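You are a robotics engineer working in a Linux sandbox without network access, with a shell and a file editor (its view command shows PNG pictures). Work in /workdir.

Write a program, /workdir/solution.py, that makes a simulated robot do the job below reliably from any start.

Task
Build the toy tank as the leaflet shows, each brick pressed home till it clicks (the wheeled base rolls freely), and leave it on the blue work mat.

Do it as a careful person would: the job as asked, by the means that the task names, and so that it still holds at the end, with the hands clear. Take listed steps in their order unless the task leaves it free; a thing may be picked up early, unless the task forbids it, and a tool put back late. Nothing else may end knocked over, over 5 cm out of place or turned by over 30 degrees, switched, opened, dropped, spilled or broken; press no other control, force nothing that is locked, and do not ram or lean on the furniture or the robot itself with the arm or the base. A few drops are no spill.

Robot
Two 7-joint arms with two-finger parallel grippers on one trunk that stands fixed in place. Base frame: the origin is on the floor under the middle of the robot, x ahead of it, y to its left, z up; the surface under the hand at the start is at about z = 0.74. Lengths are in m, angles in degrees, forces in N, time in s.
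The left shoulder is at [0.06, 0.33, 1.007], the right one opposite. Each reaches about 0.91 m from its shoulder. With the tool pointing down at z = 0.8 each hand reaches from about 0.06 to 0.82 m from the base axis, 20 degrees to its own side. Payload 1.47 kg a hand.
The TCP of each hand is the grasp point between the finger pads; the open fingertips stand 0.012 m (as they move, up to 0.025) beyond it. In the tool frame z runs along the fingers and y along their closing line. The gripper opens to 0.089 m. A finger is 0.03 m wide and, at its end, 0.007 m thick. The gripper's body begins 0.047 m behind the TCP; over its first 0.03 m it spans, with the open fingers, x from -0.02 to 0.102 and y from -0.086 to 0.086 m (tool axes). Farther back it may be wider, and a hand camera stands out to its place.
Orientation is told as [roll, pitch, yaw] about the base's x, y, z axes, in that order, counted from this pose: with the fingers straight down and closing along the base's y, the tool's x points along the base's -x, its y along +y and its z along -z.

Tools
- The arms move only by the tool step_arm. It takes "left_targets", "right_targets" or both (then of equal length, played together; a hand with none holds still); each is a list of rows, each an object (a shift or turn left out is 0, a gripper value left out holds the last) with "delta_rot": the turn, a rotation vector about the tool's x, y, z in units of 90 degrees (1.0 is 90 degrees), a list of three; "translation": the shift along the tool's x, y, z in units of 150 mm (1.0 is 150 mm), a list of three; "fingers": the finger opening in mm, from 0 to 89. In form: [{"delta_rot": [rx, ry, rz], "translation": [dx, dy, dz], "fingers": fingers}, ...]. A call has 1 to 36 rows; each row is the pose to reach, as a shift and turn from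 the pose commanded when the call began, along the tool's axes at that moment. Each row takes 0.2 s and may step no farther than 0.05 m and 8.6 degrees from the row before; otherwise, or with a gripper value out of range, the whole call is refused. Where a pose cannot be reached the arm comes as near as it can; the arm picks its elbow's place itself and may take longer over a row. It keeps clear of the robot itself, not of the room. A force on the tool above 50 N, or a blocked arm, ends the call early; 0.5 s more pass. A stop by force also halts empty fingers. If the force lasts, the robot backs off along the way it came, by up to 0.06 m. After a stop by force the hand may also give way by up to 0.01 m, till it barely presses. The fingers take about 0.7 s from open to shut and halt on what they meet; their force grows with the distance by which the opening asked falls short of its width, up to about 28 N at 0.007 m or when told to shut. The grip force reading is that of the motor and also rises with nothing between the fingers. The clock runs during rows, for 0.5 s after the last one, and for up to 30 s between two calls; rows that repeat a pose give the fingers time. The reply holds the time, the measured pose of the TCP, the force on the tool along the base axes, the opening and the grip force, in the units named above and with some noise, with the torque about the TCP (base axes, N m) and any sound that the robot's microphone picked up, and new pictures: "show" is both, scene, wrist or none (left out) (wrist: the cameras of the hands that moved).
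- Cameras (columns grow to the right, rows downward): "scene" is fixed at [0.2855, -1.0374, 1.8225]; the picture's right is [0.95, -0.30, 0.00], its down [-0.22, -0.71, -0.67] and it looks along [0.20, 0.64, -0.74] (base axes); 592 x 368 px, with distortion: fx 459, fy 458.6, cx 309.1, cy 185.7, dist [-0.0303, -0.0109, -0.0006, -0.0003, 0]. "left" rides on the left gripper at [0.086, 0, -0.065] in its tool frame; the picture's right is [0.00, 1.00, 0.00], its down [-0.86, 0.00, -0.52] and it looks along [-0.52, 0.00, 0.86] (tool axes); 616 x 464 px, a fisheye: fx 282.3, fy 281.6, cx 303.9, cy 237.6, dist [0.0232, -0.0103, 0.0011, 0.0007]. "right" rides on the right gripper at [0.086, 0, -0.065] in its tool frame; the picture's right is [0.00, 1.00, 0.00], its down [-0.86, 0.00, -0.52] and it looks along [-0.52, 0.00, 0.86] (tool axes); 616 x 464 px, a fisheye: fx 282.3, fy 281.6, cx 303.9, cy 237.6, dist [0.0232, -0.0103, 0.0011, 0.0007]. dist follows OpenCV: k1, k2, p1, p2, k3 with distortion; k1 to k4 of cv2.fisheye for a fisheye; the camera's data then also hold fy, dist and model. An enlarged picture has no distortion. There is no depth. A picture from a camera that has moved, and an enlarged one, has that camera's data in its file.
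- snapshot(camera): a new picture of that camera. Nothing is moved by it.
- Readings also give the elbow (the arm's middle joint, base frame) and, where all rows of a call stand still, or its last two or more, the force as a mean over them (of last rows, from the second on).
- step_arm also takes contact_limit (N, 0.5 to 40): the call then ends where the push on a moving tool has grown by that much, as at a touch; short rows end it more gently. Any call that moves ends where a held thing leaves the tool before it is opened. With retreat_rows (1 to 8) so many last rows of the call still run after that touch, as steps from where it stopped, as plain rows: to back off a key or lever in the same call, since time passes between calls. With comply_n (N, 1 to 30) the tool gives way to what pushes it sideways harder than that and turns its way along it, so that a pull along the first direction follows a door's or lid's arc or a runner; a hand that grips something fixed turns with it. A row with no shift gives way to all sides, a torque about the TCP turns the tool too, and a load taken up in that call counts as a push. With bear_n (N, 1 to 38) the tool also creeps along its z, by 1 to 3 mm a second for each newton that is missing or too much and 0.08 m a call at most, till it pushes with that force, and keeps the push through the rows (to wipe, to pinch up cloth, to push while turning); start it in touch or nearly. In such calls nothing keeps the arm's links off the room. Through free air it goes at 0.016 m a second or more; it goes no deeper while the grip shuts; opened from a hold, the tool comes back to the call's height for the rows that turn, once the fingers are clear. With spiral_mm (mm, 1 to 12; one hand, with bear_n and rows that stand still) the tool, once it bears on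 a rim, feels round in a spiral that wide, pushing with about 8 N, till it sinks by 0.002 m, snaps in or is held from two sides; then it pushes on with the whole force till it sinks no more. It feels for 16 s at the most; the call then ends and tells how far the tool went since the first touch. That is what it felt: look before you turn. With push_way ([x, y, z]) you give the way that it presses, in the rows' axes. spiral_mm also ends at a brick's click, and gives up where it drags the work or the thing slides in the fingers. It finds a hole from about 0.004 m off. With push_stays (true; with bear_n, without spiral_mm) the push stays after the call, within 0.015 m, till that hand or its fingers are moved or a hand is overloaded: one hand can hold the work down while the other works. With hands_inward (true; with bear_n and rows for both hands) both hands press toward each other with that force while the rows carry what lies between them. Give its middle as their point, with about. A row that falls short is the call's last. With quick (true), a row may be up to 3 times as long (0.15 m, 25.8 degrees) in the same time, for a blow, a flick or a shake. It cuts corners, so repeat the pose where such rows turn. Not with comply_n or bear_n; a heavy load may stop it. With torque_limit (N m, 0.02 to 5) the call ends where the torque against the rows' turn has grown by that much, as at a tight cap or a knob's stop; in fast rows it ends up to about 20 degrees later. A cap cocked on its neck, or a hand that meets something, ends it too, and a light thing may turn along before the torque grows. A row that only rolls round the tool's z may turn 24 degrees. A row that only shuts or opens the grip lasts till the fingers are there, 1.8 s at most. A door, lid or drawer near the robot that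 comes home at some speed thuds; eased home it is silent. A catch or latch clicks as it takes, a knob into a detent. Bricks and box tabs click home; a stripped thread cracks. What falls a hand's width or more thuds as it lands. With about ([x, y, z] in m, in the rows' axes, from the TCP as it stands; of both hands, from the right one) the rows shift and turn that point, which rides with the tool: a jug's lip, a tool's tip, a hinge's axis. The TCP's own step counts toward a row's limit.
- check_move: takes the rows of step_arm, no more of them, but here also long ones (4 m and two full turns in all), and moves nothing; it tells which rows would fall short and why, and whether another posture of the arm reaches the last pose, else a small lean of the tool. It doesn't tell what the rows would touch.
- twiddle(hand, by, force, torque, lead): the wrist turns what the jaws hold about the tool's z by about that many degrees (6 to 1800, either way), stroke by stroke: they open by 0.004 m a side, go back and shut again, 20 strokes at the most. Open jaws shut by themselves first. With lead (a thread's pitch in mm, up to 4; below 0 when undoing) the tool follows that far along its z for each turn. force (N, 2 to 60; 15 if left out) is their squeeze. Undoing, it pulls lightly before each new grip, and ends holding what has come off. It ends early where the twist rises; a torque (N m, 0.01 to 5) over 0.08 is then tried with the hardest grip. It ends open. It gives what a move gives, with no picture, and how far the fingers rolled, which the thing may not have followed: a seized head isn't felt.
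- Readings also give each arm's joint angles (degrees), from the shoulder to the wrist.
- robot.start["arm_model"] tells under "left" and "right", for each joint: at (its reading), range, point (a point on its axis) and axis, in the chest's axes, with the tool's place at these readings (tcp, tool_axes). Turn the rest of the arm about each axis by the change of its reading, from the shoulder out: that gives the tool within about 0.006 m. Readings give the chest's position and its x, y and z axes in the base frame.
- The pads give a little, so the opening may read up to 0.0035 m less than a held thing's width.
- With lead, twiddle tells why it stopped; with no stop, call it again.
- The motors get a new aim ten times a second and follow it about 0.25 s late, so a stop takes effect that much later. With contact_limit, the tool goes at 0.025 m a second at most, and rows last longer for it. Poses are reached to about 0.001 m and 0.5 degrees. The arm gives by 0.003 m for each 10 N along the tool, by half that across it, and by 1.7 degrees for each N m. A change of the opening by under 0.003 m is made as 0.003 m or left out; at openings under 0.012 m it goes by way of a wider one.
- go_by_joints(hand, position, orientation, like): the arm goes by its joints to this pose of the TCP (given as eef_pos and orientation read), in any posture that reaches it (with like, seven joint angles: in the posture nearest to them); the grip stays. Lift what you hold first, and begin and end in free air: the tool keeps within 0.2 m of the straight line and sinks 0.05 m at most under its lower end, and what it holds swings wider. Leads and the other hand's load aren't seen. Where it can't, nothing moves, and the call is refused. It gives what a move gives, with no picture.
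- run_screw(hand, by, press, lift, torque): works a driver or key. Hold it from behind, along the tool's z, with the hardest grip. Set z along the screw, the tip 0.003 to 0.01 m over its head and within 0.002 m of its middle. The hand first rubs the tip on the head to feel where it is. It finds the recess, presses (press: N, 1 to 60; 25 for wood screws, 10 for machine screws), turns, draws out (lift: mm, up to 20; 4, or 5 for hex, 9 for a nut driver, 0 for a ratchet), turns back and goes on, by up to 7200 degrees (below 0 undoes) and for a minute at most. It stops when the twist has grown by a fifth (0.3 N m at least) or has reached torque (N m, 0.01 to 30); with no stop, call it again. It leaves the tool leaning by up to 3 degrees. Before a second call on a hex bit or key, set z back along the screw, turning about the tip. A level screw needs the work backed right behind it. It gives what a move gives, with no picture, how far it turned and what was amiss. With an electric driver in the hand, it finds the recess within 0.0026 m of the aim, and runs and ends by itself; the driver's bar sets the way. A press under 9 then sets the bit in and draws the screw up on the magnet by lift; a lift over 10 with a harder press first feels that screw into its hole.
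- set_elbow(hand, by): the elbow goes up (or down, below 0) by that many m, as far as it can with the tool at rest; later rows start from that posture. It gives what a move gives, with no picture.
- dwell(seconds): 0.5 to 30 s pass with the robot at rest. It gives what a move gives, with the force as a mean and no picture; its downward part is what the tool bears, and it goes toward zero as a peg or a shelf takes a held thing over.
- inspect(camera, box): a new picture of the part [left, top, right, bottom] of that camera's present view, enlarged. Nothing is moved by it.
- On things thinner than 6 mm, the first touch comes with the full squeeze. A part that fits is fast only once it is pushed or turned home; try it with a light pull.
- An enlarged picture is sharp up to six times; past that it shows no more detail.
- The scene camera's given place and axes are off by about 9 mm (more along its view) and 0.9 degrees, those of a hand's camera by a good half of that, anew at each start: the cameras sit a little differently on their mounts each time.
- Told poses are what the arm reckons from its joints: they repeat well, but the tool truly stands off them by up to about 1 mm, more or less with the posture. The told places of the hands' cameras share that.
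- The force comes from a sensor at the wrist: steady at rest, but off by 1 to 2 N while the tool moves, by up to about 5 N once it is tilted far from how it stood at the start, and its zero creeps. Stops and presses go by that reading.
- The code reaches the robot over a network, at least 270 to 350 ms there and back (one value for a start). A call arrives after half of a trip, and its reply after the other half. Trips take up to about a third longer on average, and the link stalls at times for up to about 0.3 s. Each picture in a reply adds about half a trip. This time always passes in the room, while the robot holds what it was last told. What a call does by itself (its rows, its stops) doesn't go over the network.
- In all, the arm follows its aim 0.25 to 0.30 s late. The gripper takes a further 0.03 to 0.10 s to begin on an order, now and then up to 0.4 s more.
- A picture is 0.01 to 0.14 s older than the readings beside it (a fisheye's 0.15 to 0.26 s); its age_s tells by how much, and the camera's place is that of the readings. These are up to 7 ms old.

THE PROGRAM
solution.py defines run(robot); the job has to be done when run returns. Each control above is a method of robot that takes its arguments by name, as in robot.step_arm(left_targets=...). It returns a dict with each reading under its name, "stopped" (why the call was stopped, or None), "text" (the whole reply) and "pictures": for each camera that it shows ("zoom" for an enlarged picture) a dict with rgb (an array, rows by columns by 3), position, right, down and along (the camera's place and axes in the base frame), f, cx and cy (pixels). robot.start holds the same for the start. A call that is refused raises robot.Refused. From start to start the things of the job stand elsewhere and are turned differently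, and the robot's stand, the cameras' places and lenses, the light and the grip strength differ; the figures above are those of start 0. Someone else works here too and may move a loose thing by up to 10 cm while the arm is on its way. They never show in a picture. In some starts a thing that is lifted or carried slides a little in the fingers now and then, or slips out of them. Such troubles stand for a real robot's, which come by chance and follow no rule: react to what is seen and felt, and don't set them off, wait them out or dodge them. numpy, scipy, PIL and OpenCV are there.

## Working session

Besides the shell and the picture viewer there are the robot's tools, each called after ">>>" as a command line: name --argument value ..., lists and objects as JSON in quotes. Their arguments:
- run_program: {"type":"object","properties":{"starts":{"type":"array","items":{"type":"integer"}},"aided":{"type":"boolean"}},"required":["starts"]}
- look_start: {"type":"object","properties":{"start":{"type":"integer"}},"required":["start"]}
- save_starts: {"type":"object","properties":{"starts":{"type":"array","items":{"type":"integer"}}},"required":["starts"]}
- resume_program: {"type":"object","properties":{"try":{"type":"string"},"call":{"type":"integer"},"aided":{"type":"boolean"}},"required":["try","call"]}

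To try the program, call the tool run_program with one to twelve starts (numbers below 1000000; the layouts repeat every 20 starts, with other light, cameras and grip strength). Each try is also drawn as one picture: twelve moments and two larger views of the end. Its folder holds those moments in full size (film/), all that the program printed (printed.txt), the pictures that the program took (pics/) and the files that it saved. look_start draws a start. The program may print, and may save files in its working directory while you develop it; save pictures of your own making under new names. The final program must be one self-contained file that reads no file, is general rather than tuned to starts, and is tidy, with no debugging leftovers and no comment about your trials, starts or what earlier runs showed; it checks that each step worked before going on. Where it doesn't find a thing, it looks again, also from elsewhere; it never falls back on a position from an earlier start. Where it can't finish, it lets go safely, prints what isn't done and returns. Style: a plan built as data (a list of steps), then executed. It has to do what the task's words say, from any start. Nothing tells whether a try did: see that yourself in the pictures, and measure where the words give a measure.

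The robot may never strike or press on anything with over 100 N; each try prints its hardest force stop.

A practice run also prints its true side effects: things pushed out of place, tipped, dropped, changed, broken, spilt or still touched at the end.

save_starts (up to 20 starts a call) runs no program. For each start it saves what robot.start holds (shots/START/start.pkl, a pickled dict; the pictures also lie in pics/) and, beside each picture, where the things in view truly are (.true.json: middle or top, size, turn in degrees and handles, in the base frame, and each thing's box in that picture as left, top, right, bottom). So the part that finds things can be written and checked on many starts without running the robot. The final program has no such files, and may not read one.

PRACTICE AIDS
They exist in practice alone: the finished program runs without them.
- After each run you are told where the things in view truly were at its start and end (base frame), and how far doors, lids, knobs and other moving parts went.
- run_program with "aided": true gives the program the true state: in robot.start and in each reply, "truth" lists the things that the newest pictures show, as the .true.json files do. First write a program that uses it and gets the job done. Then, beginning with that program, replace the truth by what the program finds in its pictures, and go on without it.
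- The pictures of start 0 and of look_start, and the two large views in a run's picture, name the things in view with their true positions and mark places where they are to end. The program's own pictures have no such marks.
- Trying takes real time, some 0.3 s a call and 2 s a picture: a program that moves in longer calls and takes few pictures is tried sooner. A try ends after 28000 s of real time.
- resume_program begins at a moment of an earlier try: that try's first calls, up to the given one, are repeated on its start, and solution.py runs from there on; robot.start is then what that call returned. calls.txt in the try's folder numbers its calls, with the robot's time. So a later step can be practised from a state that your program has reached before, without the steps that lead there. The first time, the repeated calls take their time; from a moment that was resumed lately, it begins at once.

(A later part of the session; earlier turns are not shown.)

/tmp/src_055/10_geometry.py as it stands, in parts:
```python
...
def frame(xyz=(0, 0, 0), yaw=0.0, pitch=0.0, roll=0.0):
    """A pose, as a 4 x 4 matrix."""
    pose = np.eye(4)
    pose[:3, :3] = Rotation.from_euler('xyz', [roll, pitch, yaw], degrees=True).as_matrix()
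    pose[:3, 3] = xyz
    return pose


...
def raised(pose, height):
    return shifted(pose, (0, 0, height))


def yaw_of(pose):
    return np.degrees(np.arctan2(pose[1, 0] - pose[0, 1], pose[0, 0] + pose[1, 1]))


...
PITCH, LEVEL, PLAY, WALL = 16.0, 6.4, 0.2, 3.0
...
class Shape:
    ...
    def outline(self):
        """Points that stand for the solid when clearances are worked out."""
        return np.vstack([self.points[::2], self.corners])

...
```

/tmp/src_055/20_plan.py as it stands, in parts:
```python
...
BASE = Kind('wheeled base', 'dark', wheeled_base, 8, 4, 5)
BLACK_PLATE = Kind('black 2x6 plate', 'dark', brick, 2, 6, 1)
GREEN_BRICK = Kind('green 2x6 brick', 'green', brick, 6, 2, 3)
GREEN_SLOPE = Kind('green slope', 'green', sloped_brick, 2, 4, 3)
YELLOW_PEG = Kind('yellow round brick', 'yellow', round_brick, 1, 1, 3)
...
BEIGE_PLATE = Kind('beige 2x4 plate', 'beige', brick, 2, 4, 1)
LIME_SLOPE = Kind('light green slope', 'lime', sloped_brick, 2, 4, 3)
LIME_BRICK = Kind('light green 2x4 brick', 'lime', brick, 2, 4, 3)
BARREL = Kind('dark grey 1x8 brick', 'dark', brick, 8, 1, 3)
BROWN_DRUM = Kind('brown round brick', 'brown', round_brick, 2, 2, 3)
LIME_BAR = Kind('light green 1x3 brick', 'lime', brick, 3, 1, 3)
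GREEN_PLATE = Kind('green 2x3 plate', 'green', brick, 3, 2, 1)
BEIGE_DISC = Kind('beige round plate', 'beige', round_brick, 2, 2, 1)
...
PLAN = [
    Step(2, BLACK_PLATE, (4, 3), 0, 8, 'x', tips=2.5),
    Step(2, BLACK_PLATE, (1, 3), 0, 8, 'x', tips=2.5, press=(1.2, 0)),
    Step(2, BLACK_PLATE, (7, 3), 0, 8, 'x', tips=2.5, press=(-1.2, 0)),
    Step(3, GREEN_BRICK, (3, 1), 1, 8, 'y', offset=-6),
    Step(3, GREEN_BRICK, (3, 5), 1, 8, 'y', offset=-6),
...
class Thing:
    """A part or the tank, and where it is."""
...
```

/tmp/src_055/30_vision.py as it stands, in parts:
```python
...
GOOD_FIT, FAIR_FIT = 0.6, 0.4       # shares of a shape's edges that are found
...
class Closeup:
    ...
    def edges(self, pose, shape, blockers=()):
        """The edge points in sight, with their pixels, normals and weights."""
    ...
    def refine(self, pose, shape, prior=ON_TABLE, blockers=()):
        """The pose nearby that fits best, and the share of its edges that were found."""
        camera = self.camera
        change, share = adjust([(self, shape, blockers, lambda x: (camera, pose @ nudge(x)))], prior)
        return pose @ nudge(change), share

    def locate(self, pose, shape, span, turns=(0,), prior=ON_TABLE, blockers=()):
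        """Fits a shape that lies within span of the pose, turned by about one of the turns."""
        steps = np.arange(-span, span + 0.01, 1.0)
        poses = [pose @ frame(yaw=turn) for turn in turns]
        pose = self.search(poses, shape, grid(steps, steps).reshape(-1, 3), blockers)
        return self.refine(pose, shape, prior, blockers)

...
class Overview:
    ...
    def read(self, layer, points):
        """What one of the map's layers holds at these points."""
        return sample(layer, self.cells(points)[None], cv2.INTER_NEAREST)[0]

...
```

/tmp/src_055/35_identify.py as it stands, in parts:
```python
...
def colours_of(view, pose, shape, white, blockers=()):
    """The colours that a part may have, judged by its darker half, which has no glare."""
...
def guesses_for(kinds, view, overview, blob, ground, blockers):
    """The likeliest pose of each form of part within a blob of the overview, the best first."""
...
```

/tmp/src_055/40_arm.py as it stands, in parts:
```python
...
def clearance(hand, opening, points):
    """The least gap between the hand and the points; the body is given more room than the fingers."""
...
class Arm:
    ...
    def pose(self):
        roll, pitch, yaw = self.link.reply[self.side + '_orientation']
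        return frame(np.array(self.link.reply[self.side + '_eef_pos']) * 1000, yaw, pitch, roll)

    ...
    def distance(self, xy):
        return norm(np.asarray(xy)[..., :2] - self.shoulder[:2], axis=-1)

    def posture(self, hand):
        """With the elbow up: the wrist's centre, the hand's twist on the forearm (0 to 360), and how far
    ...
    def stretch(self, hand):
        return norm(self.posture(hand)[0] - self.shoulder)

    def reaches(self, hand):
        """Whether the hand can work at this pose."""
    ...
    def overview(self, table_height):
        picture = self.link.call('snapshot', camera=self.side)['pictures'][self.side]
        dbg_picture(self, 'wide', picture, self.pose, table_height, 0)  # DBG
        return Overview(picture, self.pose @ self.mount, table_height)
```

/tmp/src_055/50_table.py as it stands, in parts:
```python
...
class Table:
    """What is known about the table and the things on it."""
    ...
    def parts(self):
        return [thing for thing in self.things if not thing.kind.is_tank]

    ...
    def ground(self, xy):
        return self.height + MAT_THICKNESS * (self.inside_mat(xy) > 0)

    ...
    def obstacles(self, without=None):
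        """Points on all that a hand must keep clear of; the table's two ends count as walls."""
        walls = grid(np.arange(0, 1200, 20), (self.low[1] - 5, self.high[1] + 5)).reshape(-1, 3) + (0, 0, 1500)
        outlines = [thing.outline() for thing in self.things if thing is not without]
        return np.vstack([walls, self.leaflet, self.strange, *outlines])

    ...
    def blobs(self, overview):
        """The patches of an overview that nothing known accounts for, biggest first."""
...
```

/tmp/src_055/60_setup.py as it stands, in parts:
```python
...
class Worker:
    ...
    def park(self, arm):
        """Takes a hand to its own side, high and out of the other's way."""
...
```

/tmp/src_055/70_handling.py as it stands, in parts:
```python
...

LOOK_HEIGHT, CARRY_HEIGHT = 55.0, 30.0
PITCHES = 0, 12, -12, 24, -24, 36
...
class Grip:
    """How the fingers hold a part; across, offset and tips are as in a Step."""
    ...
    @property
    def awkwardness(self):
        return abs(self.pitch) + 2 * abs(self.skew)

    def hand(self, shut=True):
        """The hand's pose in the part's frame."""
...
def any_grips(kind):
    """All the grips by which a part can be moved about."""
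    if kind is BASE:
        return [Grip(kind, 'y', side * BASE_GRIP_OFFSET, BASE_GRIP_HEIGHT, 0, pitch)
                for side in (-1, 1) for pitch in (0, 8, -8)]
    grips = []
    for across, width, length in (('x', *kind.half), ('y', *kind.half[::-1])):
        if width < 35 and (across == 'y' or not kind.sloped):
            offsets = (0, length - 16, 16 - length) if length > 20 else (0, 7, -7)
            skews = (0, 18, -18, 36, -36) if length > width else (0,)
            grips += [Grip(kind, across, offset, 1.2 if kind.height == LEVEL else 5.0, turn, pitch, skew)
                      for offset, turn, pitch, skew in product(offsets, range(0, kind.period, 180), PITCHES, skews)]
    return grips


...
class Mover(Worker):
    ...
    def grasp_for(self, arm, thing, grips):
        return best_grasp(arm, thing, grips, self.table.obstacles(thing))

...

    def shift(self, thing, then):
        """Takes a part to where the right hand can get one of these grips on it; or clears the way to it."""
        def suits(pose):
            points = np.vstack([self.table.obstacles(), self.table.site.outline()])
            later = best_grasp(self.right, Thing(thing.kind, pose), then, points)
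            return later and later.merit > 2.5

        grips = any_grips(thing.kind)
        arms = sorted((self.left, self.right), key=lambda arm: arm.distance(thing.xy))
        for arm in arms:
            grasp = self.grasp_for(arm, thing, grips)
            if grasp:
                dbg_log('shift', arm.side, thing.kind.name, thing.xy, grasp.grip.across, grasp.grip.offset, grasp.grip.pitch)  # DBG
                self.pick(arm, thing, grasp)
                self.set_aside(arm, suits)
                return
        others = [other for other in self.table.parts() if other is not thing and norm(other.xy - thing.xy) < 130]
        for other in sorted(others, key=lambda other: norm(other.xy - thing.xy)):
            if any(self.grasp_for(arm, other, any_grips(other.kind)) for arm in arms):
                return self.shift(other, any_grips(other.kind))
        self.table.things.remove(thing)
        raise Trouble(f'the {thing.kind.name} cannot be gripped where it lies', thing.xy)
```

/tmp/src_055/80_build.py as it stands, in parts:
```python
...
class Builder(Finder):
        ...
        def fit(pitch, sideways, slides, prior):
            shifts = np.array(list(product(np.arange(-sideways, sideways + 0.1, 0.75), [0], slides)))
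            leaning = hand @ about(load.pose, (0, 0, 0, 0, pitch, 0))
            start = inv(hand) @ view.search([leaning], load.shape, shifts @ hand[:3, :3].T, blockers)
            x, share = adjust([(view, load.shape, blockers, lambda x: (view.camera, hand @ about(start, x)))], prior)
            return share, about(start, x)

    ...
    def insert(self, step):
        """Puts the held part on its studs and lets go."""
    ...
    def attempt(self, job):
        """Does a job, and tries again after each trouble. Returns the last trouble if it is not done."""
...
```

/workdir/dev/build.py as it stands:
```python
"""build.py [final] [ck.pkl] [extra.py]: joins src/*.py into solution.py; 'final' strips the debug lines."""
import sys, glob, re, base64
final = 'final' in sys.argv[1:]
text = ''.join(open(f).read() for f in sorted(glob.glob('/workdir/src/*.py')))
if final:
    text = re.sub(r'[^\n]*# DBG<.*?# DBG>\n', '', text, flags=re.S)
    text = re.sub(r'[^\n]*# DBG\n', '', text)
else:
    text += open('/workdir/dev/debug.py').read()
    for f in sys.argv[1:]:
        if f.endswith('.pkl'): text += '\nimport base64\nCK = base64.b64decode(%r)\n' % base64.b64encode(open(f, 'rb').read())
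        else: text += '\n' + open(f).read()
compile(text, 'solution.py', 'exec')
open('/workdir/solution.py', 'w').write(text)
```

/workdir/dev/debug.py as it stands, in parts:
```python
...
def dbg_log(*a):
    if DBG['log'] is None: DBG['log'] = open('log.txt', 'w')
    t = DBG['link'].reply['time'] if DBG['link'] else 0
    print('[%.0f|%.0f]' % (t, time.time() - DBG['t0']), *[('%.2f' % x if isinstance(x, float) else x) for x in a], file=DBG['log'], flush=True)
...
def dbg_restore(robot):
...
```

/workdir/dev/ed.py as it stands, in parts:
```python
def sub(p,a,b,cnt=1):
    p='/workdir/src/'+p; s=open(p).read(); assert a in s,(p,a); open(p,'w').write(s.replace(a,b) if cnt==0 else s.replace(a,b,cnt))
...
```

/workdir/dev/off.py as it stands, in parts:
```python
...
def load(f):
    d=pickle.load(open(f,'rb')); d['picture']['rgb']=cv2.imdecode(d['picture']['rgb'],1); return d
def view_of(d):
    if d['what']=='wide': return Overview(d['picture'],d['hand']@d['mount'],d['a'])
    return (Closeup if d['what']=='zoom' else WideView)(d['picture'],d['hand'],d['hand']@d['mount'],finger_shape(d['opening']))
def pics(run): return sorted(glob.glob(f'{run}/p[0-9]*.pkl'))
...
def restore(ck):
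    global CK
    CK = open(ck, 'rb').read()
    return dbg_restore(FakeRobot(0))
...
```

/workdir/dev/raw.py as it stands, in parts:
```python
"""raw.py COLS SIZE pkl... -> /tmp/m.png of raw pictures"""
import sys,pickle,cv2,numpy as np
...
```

```bash
cd /workdir && cat > /tmp/a.py <<'EOF'
exec(open('/workdir/dev/off.py').read())
np.set_printoptions(precision=1, suppress=True)
w, n = restore('/workdir/runs/058_start113/ck490.pkl')
for t in w.table.things: print(' ', t.kind.name, t.pose[:3,3], round(yaw_of(t.pose)))
EOF
python /tmp/a.py; grep -n "light green" runs/058_start113/log.txt | cut -c1-150 | head -50; cat src/35_identify.py
```

```text
  light green slope [384.5 146.9 740.5] -112
  black round brick [396.4 -26.1 740.4] 0
  brown round brick [ 326.7 -277.5  740.3] 46
  black round brick [332.3 -45.8 740.4] 0
  dark grey 1x8 brick [ 382.3 -432.1  740.2] 175
  light green slope [ 651.4 -300.6  740.4] -1
  green 2x3 plate [ 571.3 -320.7  740.9] 3
  beige round plate [ 368.8 -531.   740.4] 61
  light green 1x3 brick [629.5  45.2 740.2] 175
  tank [ 538.3 -146.6  742.5] -69
17:[126|74]     guess 22 light green 2x4 brick [660.23 265.77 740.26] share 0.77 shown 476
19:[126|74]     guess 22 light green slope [660.18 265.71 740.35] share 0.54 shown 360
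23:[126|74]     guess 22 light green 1x3 brick [637.53 262.26 740.46] share 0.15 shown 240
29:[126|76]     guess 23 light green 2x4 brick [478.4  101.8  740.41] share 0.81 shown 474
38:[126|78]     guess 24 light green 2x4 brick [370.49  38.03 740.43] share 0.43 shown 475
42:[126|79]     guess 25 light green 2x4 brick [386.59 146.01 740.58] share 0.53 shown 474
45:[126|79]     guess 25 light green slope [384.45 146.93 740.5 ] share 0.64 shown 360
48:[126|79]   found 25 ('light green slope', array([384.45, 146.93, 740.5 ]), np.float64(-112.1))
49:[126|81]     guess 26 light green slope [418.23 317.1  740.31] share 0.84 shown 367
51:[126|81]     guess 26 light green 1x3 brick [428.86 320.13 740.52] share 0.72 shown 241
52:[126|81]     guess 26 light green 2x4 brick [417.94 317.31 740.33] share 0.47 shown 474
56:[126|82]     guess 27 light green 1x3 brick [627.9   44.83 740.36] share 0.57 shown 219
64:[126|84]     guess 28 light green 1x3 brick [841.33  73.55 740.46] share 0.01 shown 236
78:[138|89]     guess 32 light green slope [418.37 317.41 740.37] share 0.87 shown 355
80:[138|89]     guess 32 light green 2x4 brick [418.28 317.48 740.56] share 0.47 shown 456
81:[138|89]     guess 32 light green 1x3 brick [429.17 320.52 740.54] share 0.77 shown 225
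86:[138|91]     guess 33 light green 1x3 brick [526.91 527.8  740.47] share 0.02 shown 238
93:[138|92]     guess 34 light green 1x3 brick [671.01 542.05 740.46] share 0.14 shown 231
99:[138|93]     guess 35 light green 1x3 brick [526.09 544.11 740.47] share 0.02 shown 236
107:[153|99]     guess 37 light green 2x4 brick [ 410.96 -294.8   740.41] share 0.35 shown 469
113:[153|101]     guess 38 light green 2x4 brick [ 365.24 -152.18  740.49] share 0.38 shown 475
114:[153|101]     guess 38 light green slope [ 351.26 -168.8   740.46] share 0.36 shown 367
119:[153|102]     guess 39 light green 1x3 brick [ 571.01 -317.71  740.35] share 0.48 shown 232
123:[153|104]     guess 40 light green slope [ 651.66 -302.02  740.22] share 0.84 shown 363
125:[153|104]     guess 40 light green 1x3 brick [ 643.46 -309.92  740.41] share 0.49 shown 237
127:[153|104]     guess 40 light green 2x4 brick [ 651.72 -302.15  740.15] share 0.50 shown 468
129:[153|104]   found 40 ('light green slope', array([ 651.66, -302.02,  740.22]), np.float64(-0.7))
135:[153|105]     guess 41 light green 2x4 brick [ 315.6  -288.86  740.37] share 0.35 shown 442
139:[153|107]     guess 42 light green 1x3 brick [316.14 -46.03 740.45] share 0.30 shown 240
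158:[163|113]     guess 46 light green 1x3 brick [ 422.08 -435.49  740.36] share 0.87 shown 241
159:[163|113]     guess 46 light green slope [ 351.57 -437.24  740.33] share 0.49 shown 368
162:[163|115]     guess 47 light green slope [ 651.39 -300.65  740.44] share 0.85 shown 356
164:[163|115]     guess 47 light green 2x4 brick [ 651.47 -300.7   740.57] share 0.52 shown 457
165:[163|115]     guess 47 light green 1x3 brick [ 643.34 -308.62  740.47] share 0.83 shown 226
168:[163|115]   found 47 ('light green slope', array([ 651.39, -300.65,  740.44]), np.float64(-1.2))
173:[163|116]     guess 48 light green 1x3 brick [ 569.54 -312.67  740.39] share 0.52 shown 241
183:[163|118]     guess 49 light green 2x4 brick [ 471.88 -581.16  740.37] share 0.29 shown 466
190:[163|119]     guess 50 light green 1x3 brick [ 365.35 -529.68  740.47] share 0.15 shown 236
195:[163|120]     guess 51 light green 1x3 brick [ 414.35 -594.9   740.41] share 0.27 shown 218
201:[173|123]     guess 53 light green 2x4 brick [ 474.35 -570.88  740.49] share 0.46 shown 475
203:[173|123]     guess 53 light green slope [ 473.29 -571.09  740.42] share 0.36 shown 367
207:[173|125]     guess 54 light green 1x3 brick [ 582.67 -510.52  740.47] share 0.14 shown 240
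208:[173|125]     guess 54 light green slope [ 581.5  -505.26  740.48] share 0.15 shown 251
218:[173|127]     guess 56 light green 1x3 brick [ 556.85 -386.69  740.47] share 0.22 shown 220
224:[173|128]     guess 57 light green 1x3 brick [ 379.25 -447.2   740.46] share 0.17 shown 207
232:[188|135]     guess 60 light green 1x3 brick [629.53  45.18 740.23] share 0.94 shown 225
237:[188|135]   found 60 ('light green 1x3 brick', array([629.53,  45.18, 740.23]), np.float64(174.7))
386:[549|390]     guess 84 light green 2x4 brick [515.05 105.35 740.41] share 0.87 shown 475
388:[549|390]     guess 84 light green slope [515.08 105.33 740.45] share 0.65 shown 360


# ------------------------------------------------------------------------------------ recognition

TABLE_ALBEDO = (0.68, 0.58, 0.38)
COLOURS = {             # the least and most red share, green share, and lightness of the darkest spots
    'green': ((0, 0.5, 0), (0.28, 1, 1)),
    'lime': ((0.28, 0.43, 0.005), (0.52, 0.7, 1)),
    'yellow': ((0.53, 0, 0.006), (1, 0.43, 1)),
    'brown': ((0.48, 0, 0), (0.75, 0.33, 0.02)),
    'beige': ((0.455, 0.28, 0.015), (0.63, 0.42, 1)),
    'grey': ((0, 0, 0.007), (0.52, 0.43, 1)),
    'black': ((0, 0, 0), (0.52, 0.43, 0.007)),
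    'dark': ((0, 0, 0), (0.49, 0.43, 0.06)),
}


def colours_of(view, pose, shape, white, blockers=()):
    """The colours that a part may have, judged by its darker half, which has no glare."""
    mask = view.silhouette(pose, shape)
    eye = view.camera[:3, 3]
    mask[view.silhouette(view.hand, view.fingers) > 0] = 0
    for place, blocker in blockers:
        if norm(place[:2, 3] - eye[:2]) < norm(pose[:2, 3] - eye[:2]):
            mask[view.silhouette(place, blocker) > 0] = 0
    pixels = view.smooth[cv2.erode(mask, disc(2 * int(view.scale(pose)) + 1)) > 0]
    if len(pixels) < 30:
        return []
    light = (pixels / white) ** 2.2 * TABLE_ALBEDO
    level = light.mean(1)
    darker = light[level <= np.median(level)].mean(0) + 0.002
    traits = np.r_[darker[:2] / darker.sum(), np.percentile(level, 3)]
    dbg_log('      colour', traits.round(3).tolist())  # DBG
    return [name for name, (least, most) in COLOURS.items() if (least <= traits).all() and (traits < most).all()]


def guesses_for(kinds, view, overview, blob, ground, blockers):
    """The likeliest pose of each form of part within a blob of the overview, the best first."""
    centres = overview.points[blob][::1 + blob.sum() // 15000]
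    middle = np.r_[centres[:, :2].mean(0), ground(centres.mean(0))]
    shifts = (centres - middle) * (1, 1, 0)
    headings = view.headings(middle, norm(shifts, axis=1).max() + 8)
    room = cv2.dilate(overview.covered.astype(np.uint8), disc(5))
    guesses = []
    for kind in sorted({kind.model: kind for kind in kinds}.values(), key=lambda kind: -len(kind.shape.points)):
        if guesses and len(kind.shape.points) < 2 * max(guess[0] for guess in guesses):
            break
        turns = np.add.outer(headings, range(0, kind.period, 90)).ravel()
        found = []
        for turn in range(0, kind.period, 15 if kind.peg else 10) if kind.round else turns:
            pose = frame(middle, turn)
            cells = overview.cells(apply(pose, kind.footprint) + shifts[:, None])
            fitting = shifts[sample(room, cells, cv2.INTER_NEAREST).all(1)]
            if len(fitting):
                scores, shown = view.support(pose, kind.shape, fitting, blockers)
                found.append(((scores.max() - 0.2) * shown, kind, shifted(pose, fitting[scores.argmax()])))
        guesses += sorted(found, key=lambda guess: -guess[0])[:1]
    return [guess[1:] for guess in sorted(guesses, key=lambda guess: -guess[0])]


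def identify(kinds, view, overview, blob, ground, blockers):
    """The part that explains most of a blob of the overview, or None."""
    best, merit = None, 0
    for form, pose in guesses_for(kinds, view, overview, blob, ground, blockers)[:5]:
        pose[2, 3] = ground(pose[:2, 3])
        pose, share = view.refine(pose, form.shape, (9, 9, 0.8, 0.7, 0.7, 5), blockers)
        shown = view.edges(pose, form.shape, blockers)[3].sum()
        dbg_log('    guess', DBG['n'], form.name, pose[:3, 3], 'share %.2f shown %.0f' % (share, shown))  # DBG
        if share > GOOD_FIT and (share - 0.45) * shown > merit:
            colours = colours_of(view, pose, form.shape, overview.white, blockers)
            for kind in kinds:
                if kind.model == form.model and (kind.is_tank or kind.colour in colours):
                    best, merit = Thing(kind, pose), (share - 0.45) * shown
    return best
```

```bash
cd /workdir && sed -n 40,48p runs/058_start113/log.txt | cut -c1-150; sed -n 135,177p src/50_table.py | grep -v "# DBG"; sed -n 60,149p src/60_setup.py | grep -v "# DBG"; sed -n 140,173p src/75_strays.py | grep -v "# DBG"; grep -n "FAIR_FIT\b.*=\|GOOD_FIT.*=" src/30_vision.py
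```

```text
[126|78]       colour [0.356, 0.344, 0.001]
[126|78]   found 24 ('black 2x6 plate', array([371.75,  51.78, 740.47]), np.float64(146.9))
[126|79]     guess 25 light green 2x4 brick [386.59 146.01 740.58] share 0.53 shown 474
[126|79]     guess 25 beige 2x4 plate [379.48 149.86 740.59] share 0.44 shown 450
[126|79]     guess 25 green 2x3 plate [386.94 146.87 740.52] share 0.39 shown 353
[126|79]     guess 25 light green slope [384.45 146.93 740.5 ] share 0.64 shown 360
[126|79]       colour [0.377, 0.58, 0.041]
[126|79]     guess 25 brown round brick [371.68 151.9  740.44] share 0.40 shown 232
[126|79]   found 25 ('light green slope', array([384.45, 146.93, 740.5 ]), np.float64(-112.1))
        rest = cv2.morphologyEx((rest & (cv2.dilate(known, disc(7)) == 0)).astype(np.uint8), cv2.MORPH_OPEN, disc(9))
        _, labels, stats, _ = cv2.connectedComponentsWithStats(rest)
        return [labels == i for i in np.argsort(-stats[:, 4]) if i and stats[i, 4] * overview.CELL ** 2 > 170]

    def forget_doubtful(self, overview):
        """Forgets parts where the table shows bare, and those that something unknown lies right against."""
        self.things = [thing for thing in self.things
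                       if overview.read(overview.bare, apply(thing.pose, thing.kind.footprint)).mean() < 0.45]
        for blob in filter(overview.solid, self.blobs(overview)):
            near = cv2.dilate(blob.astype(np.uint8), disc(11))
            self.things = [thing for thing in self.things
                          if not ((overview.shadow(thing.outline()) & near).any() and overview.shows_whole(thing))]
        if len(self.strange):
            self.strange = self.strange[overview.read(overview.inside, self.strange) < 5]

    def look_over(self, arm):
        """Takes stock of what the hand's camera shows from here."""
        overview = arm.overview(self.height)
        if overview.white is None:
            return
        self.white = overview.white
        self.note_extent(overview)
        self.forget_doubtful(overview)
        for blob in self.blobs(overview):
            if overview.inside[blob].max() > 35:
                middle, radius = cv2.minEnclosingCircle(overview.points[blob][:, :2].astype(np.float32))
                self.explain(arm.closeup((*middle, self.height), min(radius + 12, 130)), overview, blob)
        for blob in filter(overview.solid, self.blobs(overview)):
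            self.beware(overview.points[blob][::7] + (0, 0, DECK_HEIGHT))

    def explain(self, view, overview, blob):
        """Notes the parts that make up a blob, one after the other."""
        patches = [blob]
        while patches:
            xy = overview.points[patches[0]][:, :2].mean(0)
            thing = identify(self.stock, view, overview, patches[0], self.ground, self.neighbours(xy))
            if thing and overview.shows_whole(thing) and all(norm(thing.xy - other.xy) > 10 for other in self.things):
                self.things.append(thing)
                patches = [patch for patch in self.blobs(overview) if (patch & np.any(patches, 0)).any()]
            else:
                patches.pop(0)
    def find_mat(self):
        """Looks from one place after another until the whole mat and the leaflet's foot are in view."""
        table = self.table
        for dx, dy in ((0, 0), (0, 0), (-40, 40), (30, -40), (-70, -80), (60, 80)):
            x, y = (self.right.shoulder[0] + EASY_REACH, 0) if table.mat is None else table.mat[:2, 3]
            self.hover(self.right, (x - 70 + dx, y + dy), 0, SURVEY_HEIGHT + 60, -12)
            overview = self.right.overview(table.height)
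            table.note_extent(overview)
            if table.note_mat(overview) and table.note_leaflet(overview):
                return overview
        raise Trouble('the mat and the leaflet were not found')

    def feel_table(self, overview):
        """Learns the table's height by touching a bare spot of the mat."""
        arm = self.right
        room = cv2.distanceTransform(overview.mat.astype(np.uint8), cv2.DIST_L2, 5)
        merit = np.minimum(room, 40) - 0.05 * arm.distance(overview.points)
        x, y, _ = overview.points[np.unravel_index(merit.argmax(), merit.shape)]
        self.go(arm, frame((x, y, self.table.height + 70), arm.azimuth((x, y)) - 90), 20)
        arm.touch((70, 4))
        arm.move(raised(arm.aim, 5))
        if not arm.touch((9, 1.2)):
            raise Trouble('the mat was not felt')
        self.table.height = arm.pose[2, 3] - finger_depth(arm.opening) - MAT_THICKNESS
        arm.move(raised(arm.aim, 50))

    def stations(self, arm):
        """Places and headings from which a hand's camera covers its side of the table."""
        x, y = self.table.mat[:2, 3]
        if arm is self.right:
            return [((x - 20, y + dy), -90) for dy in (10, -240, -470)]
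        return [((x - 20, y + dy), 90) for dy in (290, 510)]

    def calibrate(self, arm):
        """Finds how the camera sits on the hand, by looking at a corner of the mat from several sides."""
        table = self.table
        views = []
        for corner in sorted(table.mat_corners(), key=lambda corner: arm.distance(corner[:2, 3]))[:2]:
            xy = apply(corner, (25, 25, 0))[:2]
            for twist, height, ahead, aside in CALIBRATION_VIEWS:
                hand = frame((*xy, table.height + height), arm.azimuth(xy) + twist) @ frame((ahead, aside, 0))
                if arm.reaches(hand) and clearance(hand, WIDEST, table.obstacles()) > 15:
                    self.go(arm, hand, WIDEST)
                    views.append(arm.wide_view())
            mount, share = fit_mount(views, corner)
            if share > GOOD_FIT and len(views) >= len(CALIBRATION_VIEWS) - 2:
                arm.mount = mount
                return
        raise Trouble(f'the {arm.side} camera could not be calibrated')

    def survey(self, shift=(0, 0)):
        """Takes stock of the whole table."""
        for arm in (self.left, self.right):
            for xy, yaw in self.stations(arm):
                self.hover(arm, np.add(xy, shift), yaw)
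                self.table.look_over(arm)

    def look_from(self, xy, height, turn=0):
        """Holds the nearer hand over a place, and returns it."""
        arm = self.left if xy[1] > self.table.mat[1, 3] + 170 and xy[1] > 0 else self.right
        self.hover(arm, xy, (90 + turn) * (1 if arm is self.left else -1), height)
        return arm

    def look_at(self, xy, height=SURVEY_HEIGHT):
        """Takes stock of one place."""
        self.table.look_over(self.look_from(xy, height))

    def look_at_strange(self):
        """Looks from nearby at what could not be made out."""
        visited = []
        for _ in range(5):
            spots = [spot for spot in self.table.strange_spots() if all(norm(spot - old) > 60 for old in visited)]
            if not spots:
                break
            visited.append(spots[0])
            self.look_at(spots[0], 190)


def fit_mount(views, corner):
    """The camera's pose on the hand that agrees best with these views of a corner of the mat."""
    def poses(hand, x):
        return hand @ CAMERA @ nudge(x[:6]), corner @ frame((*x[6:8], 0), x[8])

    sights = [(view, MatCorner(), (), partial(poses, view.hand)) for view in views]
    x, share = adjust(sights, (5, 5, 8, 0.6, 0.6, 0.6, 10, 10, 2), (20, 12, 6, 3, 2, 1.5, 1.5))
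    return CAMERA @ nudge(x[:6]), share

class Finder(Mover):
    """Finds the parts, also those that have been moved or dropped, and gets them into the right hand."""

    def hunt(self, kind, xy, turn):
        """Looks from two sides for a part that may lie any way."""
        table = self.table
        views = [self.look_from(xy, 140, side).closeup((*xy, table.height + 20), HUNT_RADIUS + kind.half.max() + 15)
                 for side in (turn, turn + 120)]
        thing = find_stray(views, table, kind, xy)
        if thing:
            table.things.append(thing)
            table.strange = table.strange[cKDTree(thing.outline()[:, :2]).query(table.strange[:, :2])[0] > 30]

    def searches(self, kind):
        """Looks for a kind of part in ever more places, and pauses after each look."""
        table = self.table
        yield
        if kind in table.dropped:
            place = table.dropped[kind]
            spots = sorted(table.strange_spots(), key=lambda spot: norm(spot - place))
            for turn, spot in product((0, 60), [spot for spot in spots[:2] if norm(spot - place) < 170] + [place]):
                yield self.hunt(kind, spot, turn)
        yield self.look_at_strange()
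        for shift, turn in ((-40, 60), 0), ((40, -50), 60), ((0, 110), 30):
            table.things = table.tanks()
            yield self.survey(shift)
            yield self.look_at_strange()
            ends = [apply(tank.pose, (x, 0, 0))[:2] for tank in table.tanks() for x in (-45, 45)]
            for spot in table.strange_spots()[:4] + (ends if kind in table.dropped else []):
                yield self.hunt(kind, spot, turn)

9:GOOD_FIT, FAIR_FIT = 0.6, 0.4       # shares of a shape's edges that are found
```

```bash
cd /workdir && cat > /tmp/a.py <<'EOF'
exec(open('/workdir/dev/off.py').read())
np.set_printoptions(precision=1, suppress=True)
w, n = restore('/workdir/runs/058_start113/ck490.pkl')
T = w.table
thing = [t for t in T.things if t.kind is LIME_SLOPE][1]
print(thing.xy, yaw_of(thing.pose), 'shoulder', w.right.shoulder, w.right.distance(thing.xy), w.left.distance(thing.xy))
print('strange', len(T.strange), 'leaflet gap', cKDTree(T.leaflet[:, :2]).query(thing.outline()[:, :2])[0].min())
arm = w.right
for grip in any_grips(LIME_SLOPE):
    if grip.skew or grip.offset != -7: continue
    hand = thing.pose @ grip.hand(shut=False)
    low = raised(hand, -5)
    gaps = [float(round(clearance(low, grip.span + 8, p), 1)) for p in (T.leaflet, w.tank.outline(), T.obstacles(thing))]
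    print(grip.turn, grip.pitch, arm.reaches(hand), arm.reaches(raised(hand, 55)), np.round(arm.posture(hand)[1:], 2), round(arm.stretch(hand)), gaps)
g = w.grasp_for(arm, thing, any_grips(LIME_SLOPE)); print(g and (g.grip, g.merit))
EOF
python /tmp/a.py
```

```text
[ 651.4 -300.6] -1.2449557325017941 shoulder [  60.  -329.8 1007.2] 592.0800086676356 864.8806352908529
strange 0 leaflet gap 27.15497524103069
0 0 False False [356.1   0.7] 510 [26.3, 23.9, 23.9]
0 12 False False [356.7   0.9] 567 [4.3, 25.9, 4.3]
0 -12 False False [354.9   0.4] 456 [31.1, 21.3, 21.3]
0 24 False False [356.7   1. ] 625 [-25.9, 32.1, -25.9]
0 -24 False False [351.6   0.1] 410 [26.6, 11.7, 11.7]
0 36 False False [356.2   0.9] 681 [-78.2, 38.4, -78.2]
180 0 True True [176.1   0.7] 510 [-18.2, 23.9, -18.2]
180 12 True True [174.9   0.4] 456 [2.4, 21.3, 2.4]
180 -12 True True [176.7   0.9] 567 [-28.7, 25.9, -28.7]
180 24 False False [171.6   0.1] 410 [18.7, 11.7, 11.7]
180 -24 True True [176.7   1. ] 625 [-33.2, 32.1, -33.2]
180 36 False False [175.4  -0.3] 376 [34.2, 4.7, 4.7]
(Grip(kind=<__main__.Kind object at 0x7fe15819b950>, across='y', offset=-7, tips=5.0, turn=180, pitch=12, skew=0), np.float64(2.002571095660891))
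```

```bash
cd /workdir && ls runs/058_start113 | grep -i "025\|p02" | head; cat > /tmp/b.py <<'EOF'
exec(open('/workdir/dev/off.py').read())
np.set_printoptions(precision=2, suppress=True)
d = load('/workdir/runs/058_start113/p025.pkl'); v = view_of(d)
img = d['picture']['rgb']; print(img.shape)
for kind, p in ((LIME_BRICK, frame((384.45,146.93,740.5), -112.1)), (LIME_SLOPE, frame((384.45,146.93,740.5), -112.1)), (LIME_BRICK, frame((386.59,146.01,740.5), -112.1))):
    pose, share = v.refine(p, kind.shape, (9, 9, 0.8, 0.7, 0.7, 5), [])
    print(kind.name, pose[:3,3], yaw_of(pose), share, v.edges(pose, kind.shape, [])[3].sum())
cv2.imwrite('/tmp/m.png', img[:, :, ::-1])
EOF
python /tmp/b.py; grep -n "def support" -A26 src/30_vision.py; grep -n "def headings" -A22 src/30_vision.py; grep -n "def refine" -A12 src/30_vision.py
```

```text
p020.pkl
p021.pkl
p022.pkl
p023.pkl
p024.pkl
p025.pkl
p026.pkl
p027.pkl
p028.pkl
p029.pkl
(616, 616, 3)
light green 2x4 brick [384.51 146.89 740.59] -112.09629040896758 0.8780859252893305 474.5
light green slope [384.47 146.91 740.54] -112.10414707667466 0.6386977634469705 359.70000000000005
light green 2x4 brick [386.6  146.   740.61] -112.1693708413961 0.5366852239155072 474.5
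93:    def support(self, pose, shape, shifts, blockers=(), tilts=np.eye(3)[None]):
94-        """How well the picture bears out the shape at each shift and tilt (0 to 1), and how much of it shows."""
95-        if self.tensor is None:
96-            self.map_edges(self.scale(pose), 0.45)
97-        points, _, normals, weights = self.edges(pose, shape, blockers)
98-        if len(points) < 10:
99-            return np.zeros(len(shifts)), 0.0
100-        some = np.random.RandomState(0).permutation(len(points))[:300]
101-        axes = (self.camera[:3, :3].T @ tilts @ pose[:3, :3]).astype(np.float32)
102-        places = apply(inv(self.camera), pose[:3, 3] + shifts).astype(np.float32)
103-        near = points[some].astype(np.float32) @ axes.transpose(0, 2, 1) + places[:, None]
104-        nx, ny = normals[some].T.astype(np.float32)
105-        tensor = sample(self.tensor, self.pixels(near), cv2.INTER_NEAREST)
106-        edge = np.sqrt(np.maximum((tensor * np.c_[nx * nx, nx * ny, ny * ny]).sum(2), 0))
107-        return (edge / (edge + 0.3)) @ weights[some] / weights[some].sum(), weights.sum()
108-
109-    def search(self, poses, shape, shifts, blockers=()):
110-        """The best of these poses and shifts."""
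111-        scores = np.array([self.support(pose, shape, shifts, blockers)[0] for pose in poses])
112-        pose, shift = np.unravel_index(scores.argmax(), scores.shape)
113-        return shifted(poses[pose], shifts[shift])
114-
115-    def refine(self, pose, shape, prior=ON_TABLE, blockers=()):
116-        """The pose nearby that fits best, and the share of its edges that were found."""
117-        camera = self.camera
118-        change, share = adjust([(self, shape, blockers, lambda x: (camera, pose @ nudge(x)))], prior)
119-        return pose @ nudge(change), share
134:    def headings(self, middle, radius):
135-        """The two directions on the table, modulo a right angle, that most edges follow."""
136-        steps = np.arange(-radius, radius, 0.4)
137-        pixels = self.project(frame(middle), grid(steps, steps))
138-        inside = cv2.erode(sample(np.ones(self.rgb.shape[:2], np.uint8), pixels), disc(13))
139-        gy, gx = gradients(sample(self.rgb, pixels), 1.5)
140-        doubled = (gx * gx - gy * gy).sum(2) + 2j * (gx * gy).sum(2)
141-        strength = np.abs(doubled) ** 0.5 * inside
142-        votes = np.bincount((np.degrees(np.angle(doubled)) / 2).round().astype(int).ravel() % 90,
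143-                            (strength ** 2 / (strength ** 2 + 0.05 ** 2)).ravel(), 90)
144-        votes = sum(np.roll(votes, i) * (3 - abs(i)) for i in range(-2, 3))
145-        first = votes.argmax()
146-        return first, np.where(np.abs(wrap(np.arange(90) - first, 90)) > 5, votes, 0).argmax()
147-
148-
149-def adjust(sights, prior, ranges=FIT_RANGES):
150-    """Fits unknowns x, 0 within about prior, to the edges in some close-ups.
151-
152-    Each sight is (close-up, shape, blockers, x -> (camera's pose, shape's pose)).
153-    Returns x and the share of the edges that were found where they belong.
154-    """
155-    prior = np.array(prior, float)
156-    x = np.zeros(len(prior))
115:    def refine(self, pose, shape, prior=ON_TABLE, blockers=()):
116-        """The pose nearby that fits best, and the share of its edges that were found."""
117-        camera = self.camera
118-        change, share = adjust([(self, shape, blockers, lambda x: (camera, pose @ nudge(x)))], prior)
119-        return pose @ nudge(change), share
120-
121-    def locate(self, pose, shape, span, turns=(0,), prior=ON_TABLE, blockers=()):
122-        """Fits a shape that lies within span of the pose, turned by about one of the turns."""
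123-        steps = np.arange(-span, span + 0.01, 1.0)
124-        poses = [pose @ frame(yaw=turn) for turn in turns]
125-        pose = self.search(poses, shape, grid(steps, steps).reshape(-1, 3), blockers)
126-        return self.refine(pose, shape, prior, blockers)
127-
```

View /tmp/m.png

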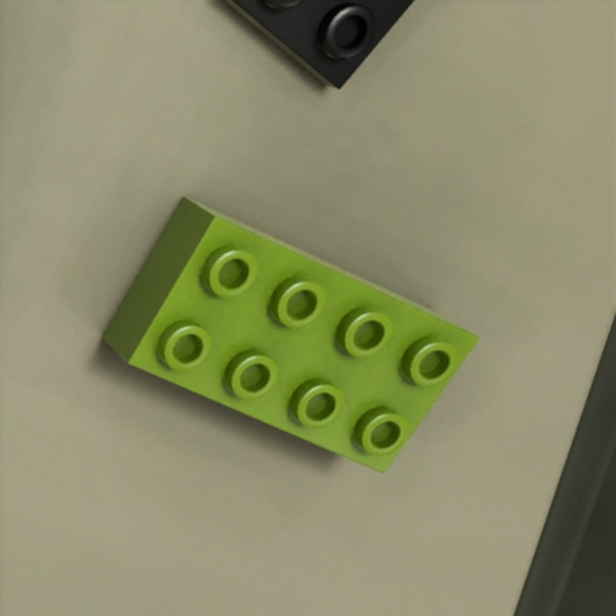

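```bash
cd /workdir && nproc && cat > dev/reid.py <<'EOF'
"""old against new identify on the recorded survey pictures"""
exec(open('/workdir/dev/off.py').read())
from multiprocessing import Pool
cv2.setNumThreads(1)
def ident(kinds, view, overview, blob, ground, new):
    guesses = guesses_for(kinds, view, overview, blob, ground, [])[:5]; out = []
    for new in (0, 1):
        best, merit = None, 0
        for form, pose in guesses:
            pose = pose.copy(); pose[2, 3] = ground(pose[:2, 3]); prior = (9, 9, 0.8, 0.7, 0.7, 5)
            pose, share = view.locate(pose, form.shape, 3, (0,), prior) if new else view.refine(pose, form.shape, prior, [])
            shown = view.edges(pose, form.shape, [])[3].sum()
            if share > GOOD_FIT and (share - 0.45) * shown > merit:
                colours = colours_of(view, pose, form.shape, overview.white, [])
                for kind in kinds:
                    if kind.model == form.model and kind.colour in colours:
                        best, merit = (kind.name, pose[:2, 3].round().tolist(), round(float(share), 2)), (share - 0.45) * shown
        out.append(best)
    return out
def job(run):
    ck = sorted(glob.glob(run + '/ck*.pkl'), key=lambda f: int(f.split('ck')[-1][:-4]))[0]
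    st = pickle.load(open(ck, 'rb')); T = Table(); T.__dict__.update(st['table']); T.things = []; T.stock = [BASE] + [s.kind for s in PLAN]
    lines, n, ov = [], 0, None
    for f in pics(run)[:64]:
        d = load(f)
        if d['what'] == 'wide': ov = view_of(d); blobs = T.blobs(ov) if ov.white is not None else []
        elif d['what'] == 'zoom' and ov is not None and blobs and norm(d['hand'][:3, 3] - (ov.camera @ inv(d['mount']))[:3, 3]) < 1:
            blob = min(blobs, key=lambda b: norm(np.array(cv2.minEnclosingCircle(ov.points[b][:, :2].astype(np.float32))[0]) - np.array(d['a'])[:2]))
            a, b = ident(T.stock, view_of(d), ov, blob, T.ground, 0); n += 1
            if (a is None) != (b is None) or a and (a[0] != b[0] or abs(a[2] - b[2]) > 0.05): lines.append(f'{f[5:]} {a} -> {b}')
    return n, lines
if __name__ == '__main__':
    with Pool(int(os.cpu_count())) as p:
        res = p.map(job, sys.argv[1:], 1)
    print(sum(r[0] for r in res)); print('\n'.join(l for r in res for l in r[1]))
EOF
OMP_NUM_THREADS=1 OPENBLAS_NUM_THREADS=1 timeout 570 python dev/reid.py runs/058_start113 runs/055_start6[0-6]
```

```text
2multiprocessing.pool.RemoteTraceback: 
"""
Traceback (most recent call last):
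  File "/workdir/dev/reid.py", line 27, in job
    elif d['what'] == 'zoom' and ov is not None and blobs and norm(d['hand'][:3, 3] - (ov.camera @ inv(d['mount']))[:3, 3]) < 1:
                                                                                       ^^^^^^^^^
AttributeError: 'Overview' object has no attribute 'camera'
"""

The above exception was the direct cause of the following exception:

Traceback (most recent call last):
  File "/workdir/dev/reid.py", line 34, in <module>
    res = p.map(job, sys.argv[1:], 1)
AttributeError: 'Overview' object has no attribute 'camera'
```

```bash
cd /workdir && sed -i "s/ov = view_of(d); blobs/ov = view_of(d); at = d['hand']; blobs/; s/(ov.camera @ inv(d\['mount'\]))\[:3, 3\]/at[:3, 3]/" dev/reid.py && time OMP_NUM_THREADS=1 OPENBLAS_NUM_THREADS=1 timeout 570 python dev/reid.py runs/058_start113 runs/055_start6[0-6] 2>&1 | cut -c1-170 | tail -40
```

```text
193
058_start113/p024.pkl ('black 2x6 plate', [372.0, 52.0], 0.62) -> ('black 2x6 plate', [371.0, 50.0], 0.86)
058_start113/p025.pkl ('light green slope', [384.0, 147.0], 0.64) -> ('light green 2x4 brick', [384.0, 147.0], 0.88)
058_start113/p027.pkl None -> ('light green 1x3 brick', [629.0, 45.0], 0.96)
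058_start113/p045.pkl ('wheeled base', [598.0, -447.0], 0.84) -> ('wheeled base', [597.0, -445.0], 0.7)
055_start61/p048.pkl None -> ('beige 2x4 plate', [545.0, -450.0], 0.9)
055_start63/p022.pkl None -> ('green 2x6 brick', [659.0, 201.0], 0.88)
055_start63/p023.pkl None -> ('black 2x6 plate', [532.0, 253.0], 0.83)
055_start63/p036.pkl ('dark grey 1x8 brick', [441.0, -318.0], 0.61) -> ('dark grey 1x8 brick', [442.0, -319.0], 0.89)
055_start63/p037.pkl ('black 2x6 plate', [393.0, -118.0], 0.74) -> ('black 2x6 plate', [392.0, -119.0], 0.92)
055_start64/p022.pkl ('green 2x6 brick', [639.0, 209.0], 0.69) -> ('green 2x6 brick', [640.0, 209.0], 0.91)
055_start64/p035.pkl ('black 2x6 plate', [536.0, -71.0], 0.84) -> ('black 2x6 plate', [535.0, -71.0], 0.93)
055_start64/p037.pkl None -> ('black 2x6 plate', [415.0, 63.0], 0.73)
055_start64/p043.pkl ('beige round plate', [475.0, -347.0], 0.73) -> ('beige 2x4 plate', [475.0, -363.0], 0.9)
055_start64/p050.pkl None -> ('wheeled base', [606.0, -284.0], 0.78)
055_start64/p055.pkl ('black 2x6 plate', [415.0, 63.0], 0.8) -> None
055_start65/p036.pkl None -> ('black 2x6 plate', [298.0, -364.0], 0.82)
055_start65/p040.pkl ('black 2x6 plate', [298.0, -364.0], 0.9) -> ('black 2x6 plate', [299.0, -363.0], 0.71)
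055_start66/p024.pkl ('green 2x6 brick', [397.0, 213.0], 0.64) -> ('green 2x6 brick', [395.0, 212.0], 0.88)
055_start66/p035.pkl None -> ('black 2x6 plate', [344.0, -183.0], 0.8)
055_start66/p048.pkl None -> ('wheeled base', [618.0, -326.0], 0.61)
real	1m0.032s
user	1m43.801s
sys	0m0.921s
```

```bash
cd /workdir && python - <<'EOF'
import sys; sys.path.insert(0,'dev')
from ed import *
sub('35_identify.py', """        pose, share = view.refine(pose, form.shape, (9, 9, 0.8, 0.7, 0.7, 5), blockers)
""", """        pose, share = max(view.refine(pose, form.shape, ROUGHLY_ON_TABLE, blockers),
                          view.locate(pose, form.shape, 3, (0,), ROUGHLY_ON_TABLE, blockers), key=lambda fit: fit[1])
""")
sub('35_identify.py', """TABLE_ALBEDO = (0.68, 0.58, 0.38)
""", """ROUGHLY_ON_TABLE = (9, 9, 0.8, 0.7, 0.7, 5)
TABLE_ALBEDO = (0.68, 0.58, 0.38)
""")
sub('70_handling.py', """    def awkwardness(self):
        return abs(self.pitch) + 2 * abs(self.skew)
""", """    def awkwardness(self):
        by_lip = self.kind.sloped and self.across == 'x'
        return abs(self.pitch) + 2 * abs(self.skew) + 6 * by_lip
""")
sub('70_handling.py', """        if width < 35 and (across == 'y' or not kind.sloped):
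            offsets""", """        if width < 35:
            tips = 1.2 if kind.height == LEVEL or kind.sloped and across == 'x' else 5.0
            offsets""")
sub('70_handling.py', "Grip(kind, across, offset, 1.2 if kind.height == LEVEL else 5.0, turn, pitch, skew)", "Grip(kind, across, offset, tips, turn, pitch, skew)")
sub('70_handling.py', """    def shift(self, thing, then):
        \"\"\"Takes a part to where the right hand can get one of these grips on it; or clears the way to it.\"\"\"
        def suits(pose):
""", """    def shift(self, thing, then, away_from=()):
        \"\"\"Takes a part to where the right hand can get one of these grips on it; or clears the way to it.\"\"\"
        def suits(pose):
            if any(norm(pose[:2, 3] - other.xy) < ELBOW_ROOM for other in away_from):
                return False
""")
sub('70_handling.py', """        others = [other for other in self.table.parts() if other is not thing and norm(other.xy - thing.xy) < 130]
        for other in sorted(others, key=lambda other: norm(other.xy - thing.xy)):
            if any(self.grasp_for(arm, other, any_grips(other.kind)) for arm in arms):
                return self.shift(other, any_grips(other.kind))
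""", """        others = [other for other in self.table.parts() if 0 < norm(other.xy - thing.xy) < ELBOW_ROOM - 10]
        for other in sorted(others, key=lambda other: norm(other.xy - thing.xy)):
            if any(self.grasp_for(arm, other, any_grips(other.kind)) for arm in arms):
                return self.shift(other, any_grips(other.kind), [thing])
""")
sub('70_handling.py', "LOOK_HEIGHT, CARRY_HEIGHT = 55.0, 30.0", "LOOK_HEIGHT, CARRY_HEIGHT, ELBOW_ROOM = 55.0, 30.0, 140.0")
EOF
sed -i 's/ELBOW_ROOM/HAND_ROOM/g' src/70_handling.py
cat > dev/mc.py <<'EOF'
"""share of poses near the leaflet at which a part has no grasp"""
exec(open('/workdir/dev/off.py').read())
from multiprocessing import Pool
def job(run):
    ck = sorted(glob.glob(run + '/ck*.pkl'), key=lambda f: int(f.split('ck')[-1][:-4]))[0]
    w, n = restore(ck); T = w.table; T.things = [T.site]; T.strange = np.zeros((0, 3))
    rs = np.random.RandomState(1); foot = cKDTree(T.leaflet[T.leaflet[:, 2] < T.height + 20][:, :2]); body = cKDTree(T.site.outline()[:, :2]); out = []
    for kind in (BLACK_PLATE, GREEN_BRICK, GREEN_SLOPE, YELLOW_PEG, BEIGE_PLATE, LIME_BRICK, BARREL, BROWN_DRUM, LIME_BAR, GREEN_PLATE, BEIGE_DISC):
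        k = 0
        while k < 14:
            p = T.mat[:2, 3] + (rs.uniform(0, 200), rs.uniform(-330, 330)); t = Thing(kind, frame((*p, T.height), rs.uniform(0, 360)))
            gap = foot.query(t.outline()[:, :2])[0].min()
            if not 12 < gap < 60 or body.query(t.outline()[:, :2])[0].min() < 25 or p[0] > foot.data[foot.query(p)[1], 0]: continue
            k += 1
            ok = any(w.grasp_for(a, t, any_grips(kind)) for a in (w.right, w.left))
            out.append((kind.name, gap, ok, w.right.distance(p), w.left.distance(p), body.query(t.outline()[:, :2])[0].min()))
    return out
if __name__ == '__main__':
    with Pool(2) as p: res = [x for r in p.map(job, sys.argv[1:], 1) for x in r]
    for name in dict.fromkeys(r[0] for r in res):
        rows = [r for r in res if r[0] == name]
        print(name.ljust(24), ['%d/%d' % (sum(not r[2] for r in rows if a < r[1] <= b), sum(1 for r in rows if a < r[1] <= b)) for a, b in ((12, 25), (25, 40), (40, 60))], [(round(r[1]), round(min(r[3:5])), round(r[5])) for r in rows if not r[2] and r[1] > 25][:6])
EOF
time OMP_NUM_THREADS=1 timeout 560 python dev/mc.py runs/058_start113 runs/055_start6[013-9] runs/055_start72
```

```text
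multiprocessing.pool.RemoteTraceback: 
"""
Traceback (most recent call last):
  File "/workdir/dev/mc.py", line 7, in job
    rs = np.random.RandomState(1); foot = cKDTree(T.leaflet[T.leaflet[:, 2] < T.height + 20][:, :2]); body = cKDTree(T.site.outline()[:, :2]); out = []
                                                                                                                     ^^^^^^^^^^^^^^
AttributeError: 'NoneType' object has no attribute 'outline'
"""

The above exception was the direct cause of the following exception:

Traceback (most recent call last):
  File "/workdir/dev/mc.py", line 19, in <module>
    with Pool(2) as p: res = [x for r in p.map(job, sys.argv[1:], 1) for x in r]
                                         ~~~~~^^^^^^^^^^^^^^^^^^^^^^
AttributeError: 'NoneType' object has no attribute 'outline'

real	0m0.473s
user	0m0.401s
sys	0m0.083s
```

```bash
cd /workdir && sed -i 's/\[:-4\]))\[0\]$/[:-4]))[1]/' dev/mc.py && time OMP_NUM_THREADS=1 timeout 560 python dev/mc.py runs/058_start113 runs/055_start6[013-9] runs/055_start72 2>&1 | tail -14 | cut -c1-200
```

```text
black 2x6 plate          ['0/40', '1/41', '0/73'] [(27, 593, 28)]
green 2x6 brick          ['0/37', '0/55', '0/62'] []
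green slope              ['2/32', '0/54', '0/68'] []
yellow round brick       ['1/33', '0/43', '0/78'] []
beige 2x4 plate          ['2/38', '0/51', '0/65'] []
light green 2x4 brick    ['1/47', '0/47', '0/60'] []
dark grey 1x8 brick      ['1/42', '0/51', '0/61'] []
brown round brick        ['7/47', '3/46', '3/61'] [(26, 608, 54), (29, 697, 30), (51, 633, 37), (44, 560, 55), (36, 638, 48), (50, 629, 33)]
light green 1x3 brick    ['0/32', '0/51', '0/71'] []
green 2x3 plate          ['2/47', '1/39', '0/68'] [(26, 609, 44)]
beige round plate        ['3/34', '1/40', '3/80'] [(55, 580, 26), (50, 623, 39), (37, 666, 55), (45, 670, 39)]
real	1m14.556s
user	2m19.217s
sys	0m0.104s
```

```bash
cd /workdir && cat > dev/t_two.py <<'EOF'
def run(robot):
    w, n = dbg_restore(robot)
    for s in PLAN[n:n + 2]:
        t = w.attempt(partial(w.add, s))
        if t: dbg_log('GAVE UP', t); return
    w.park(w.right)
EOF
python dev/build.py runs/058_start113/ck490.pkl dev/t_two.py
```

```text
(no output)
```

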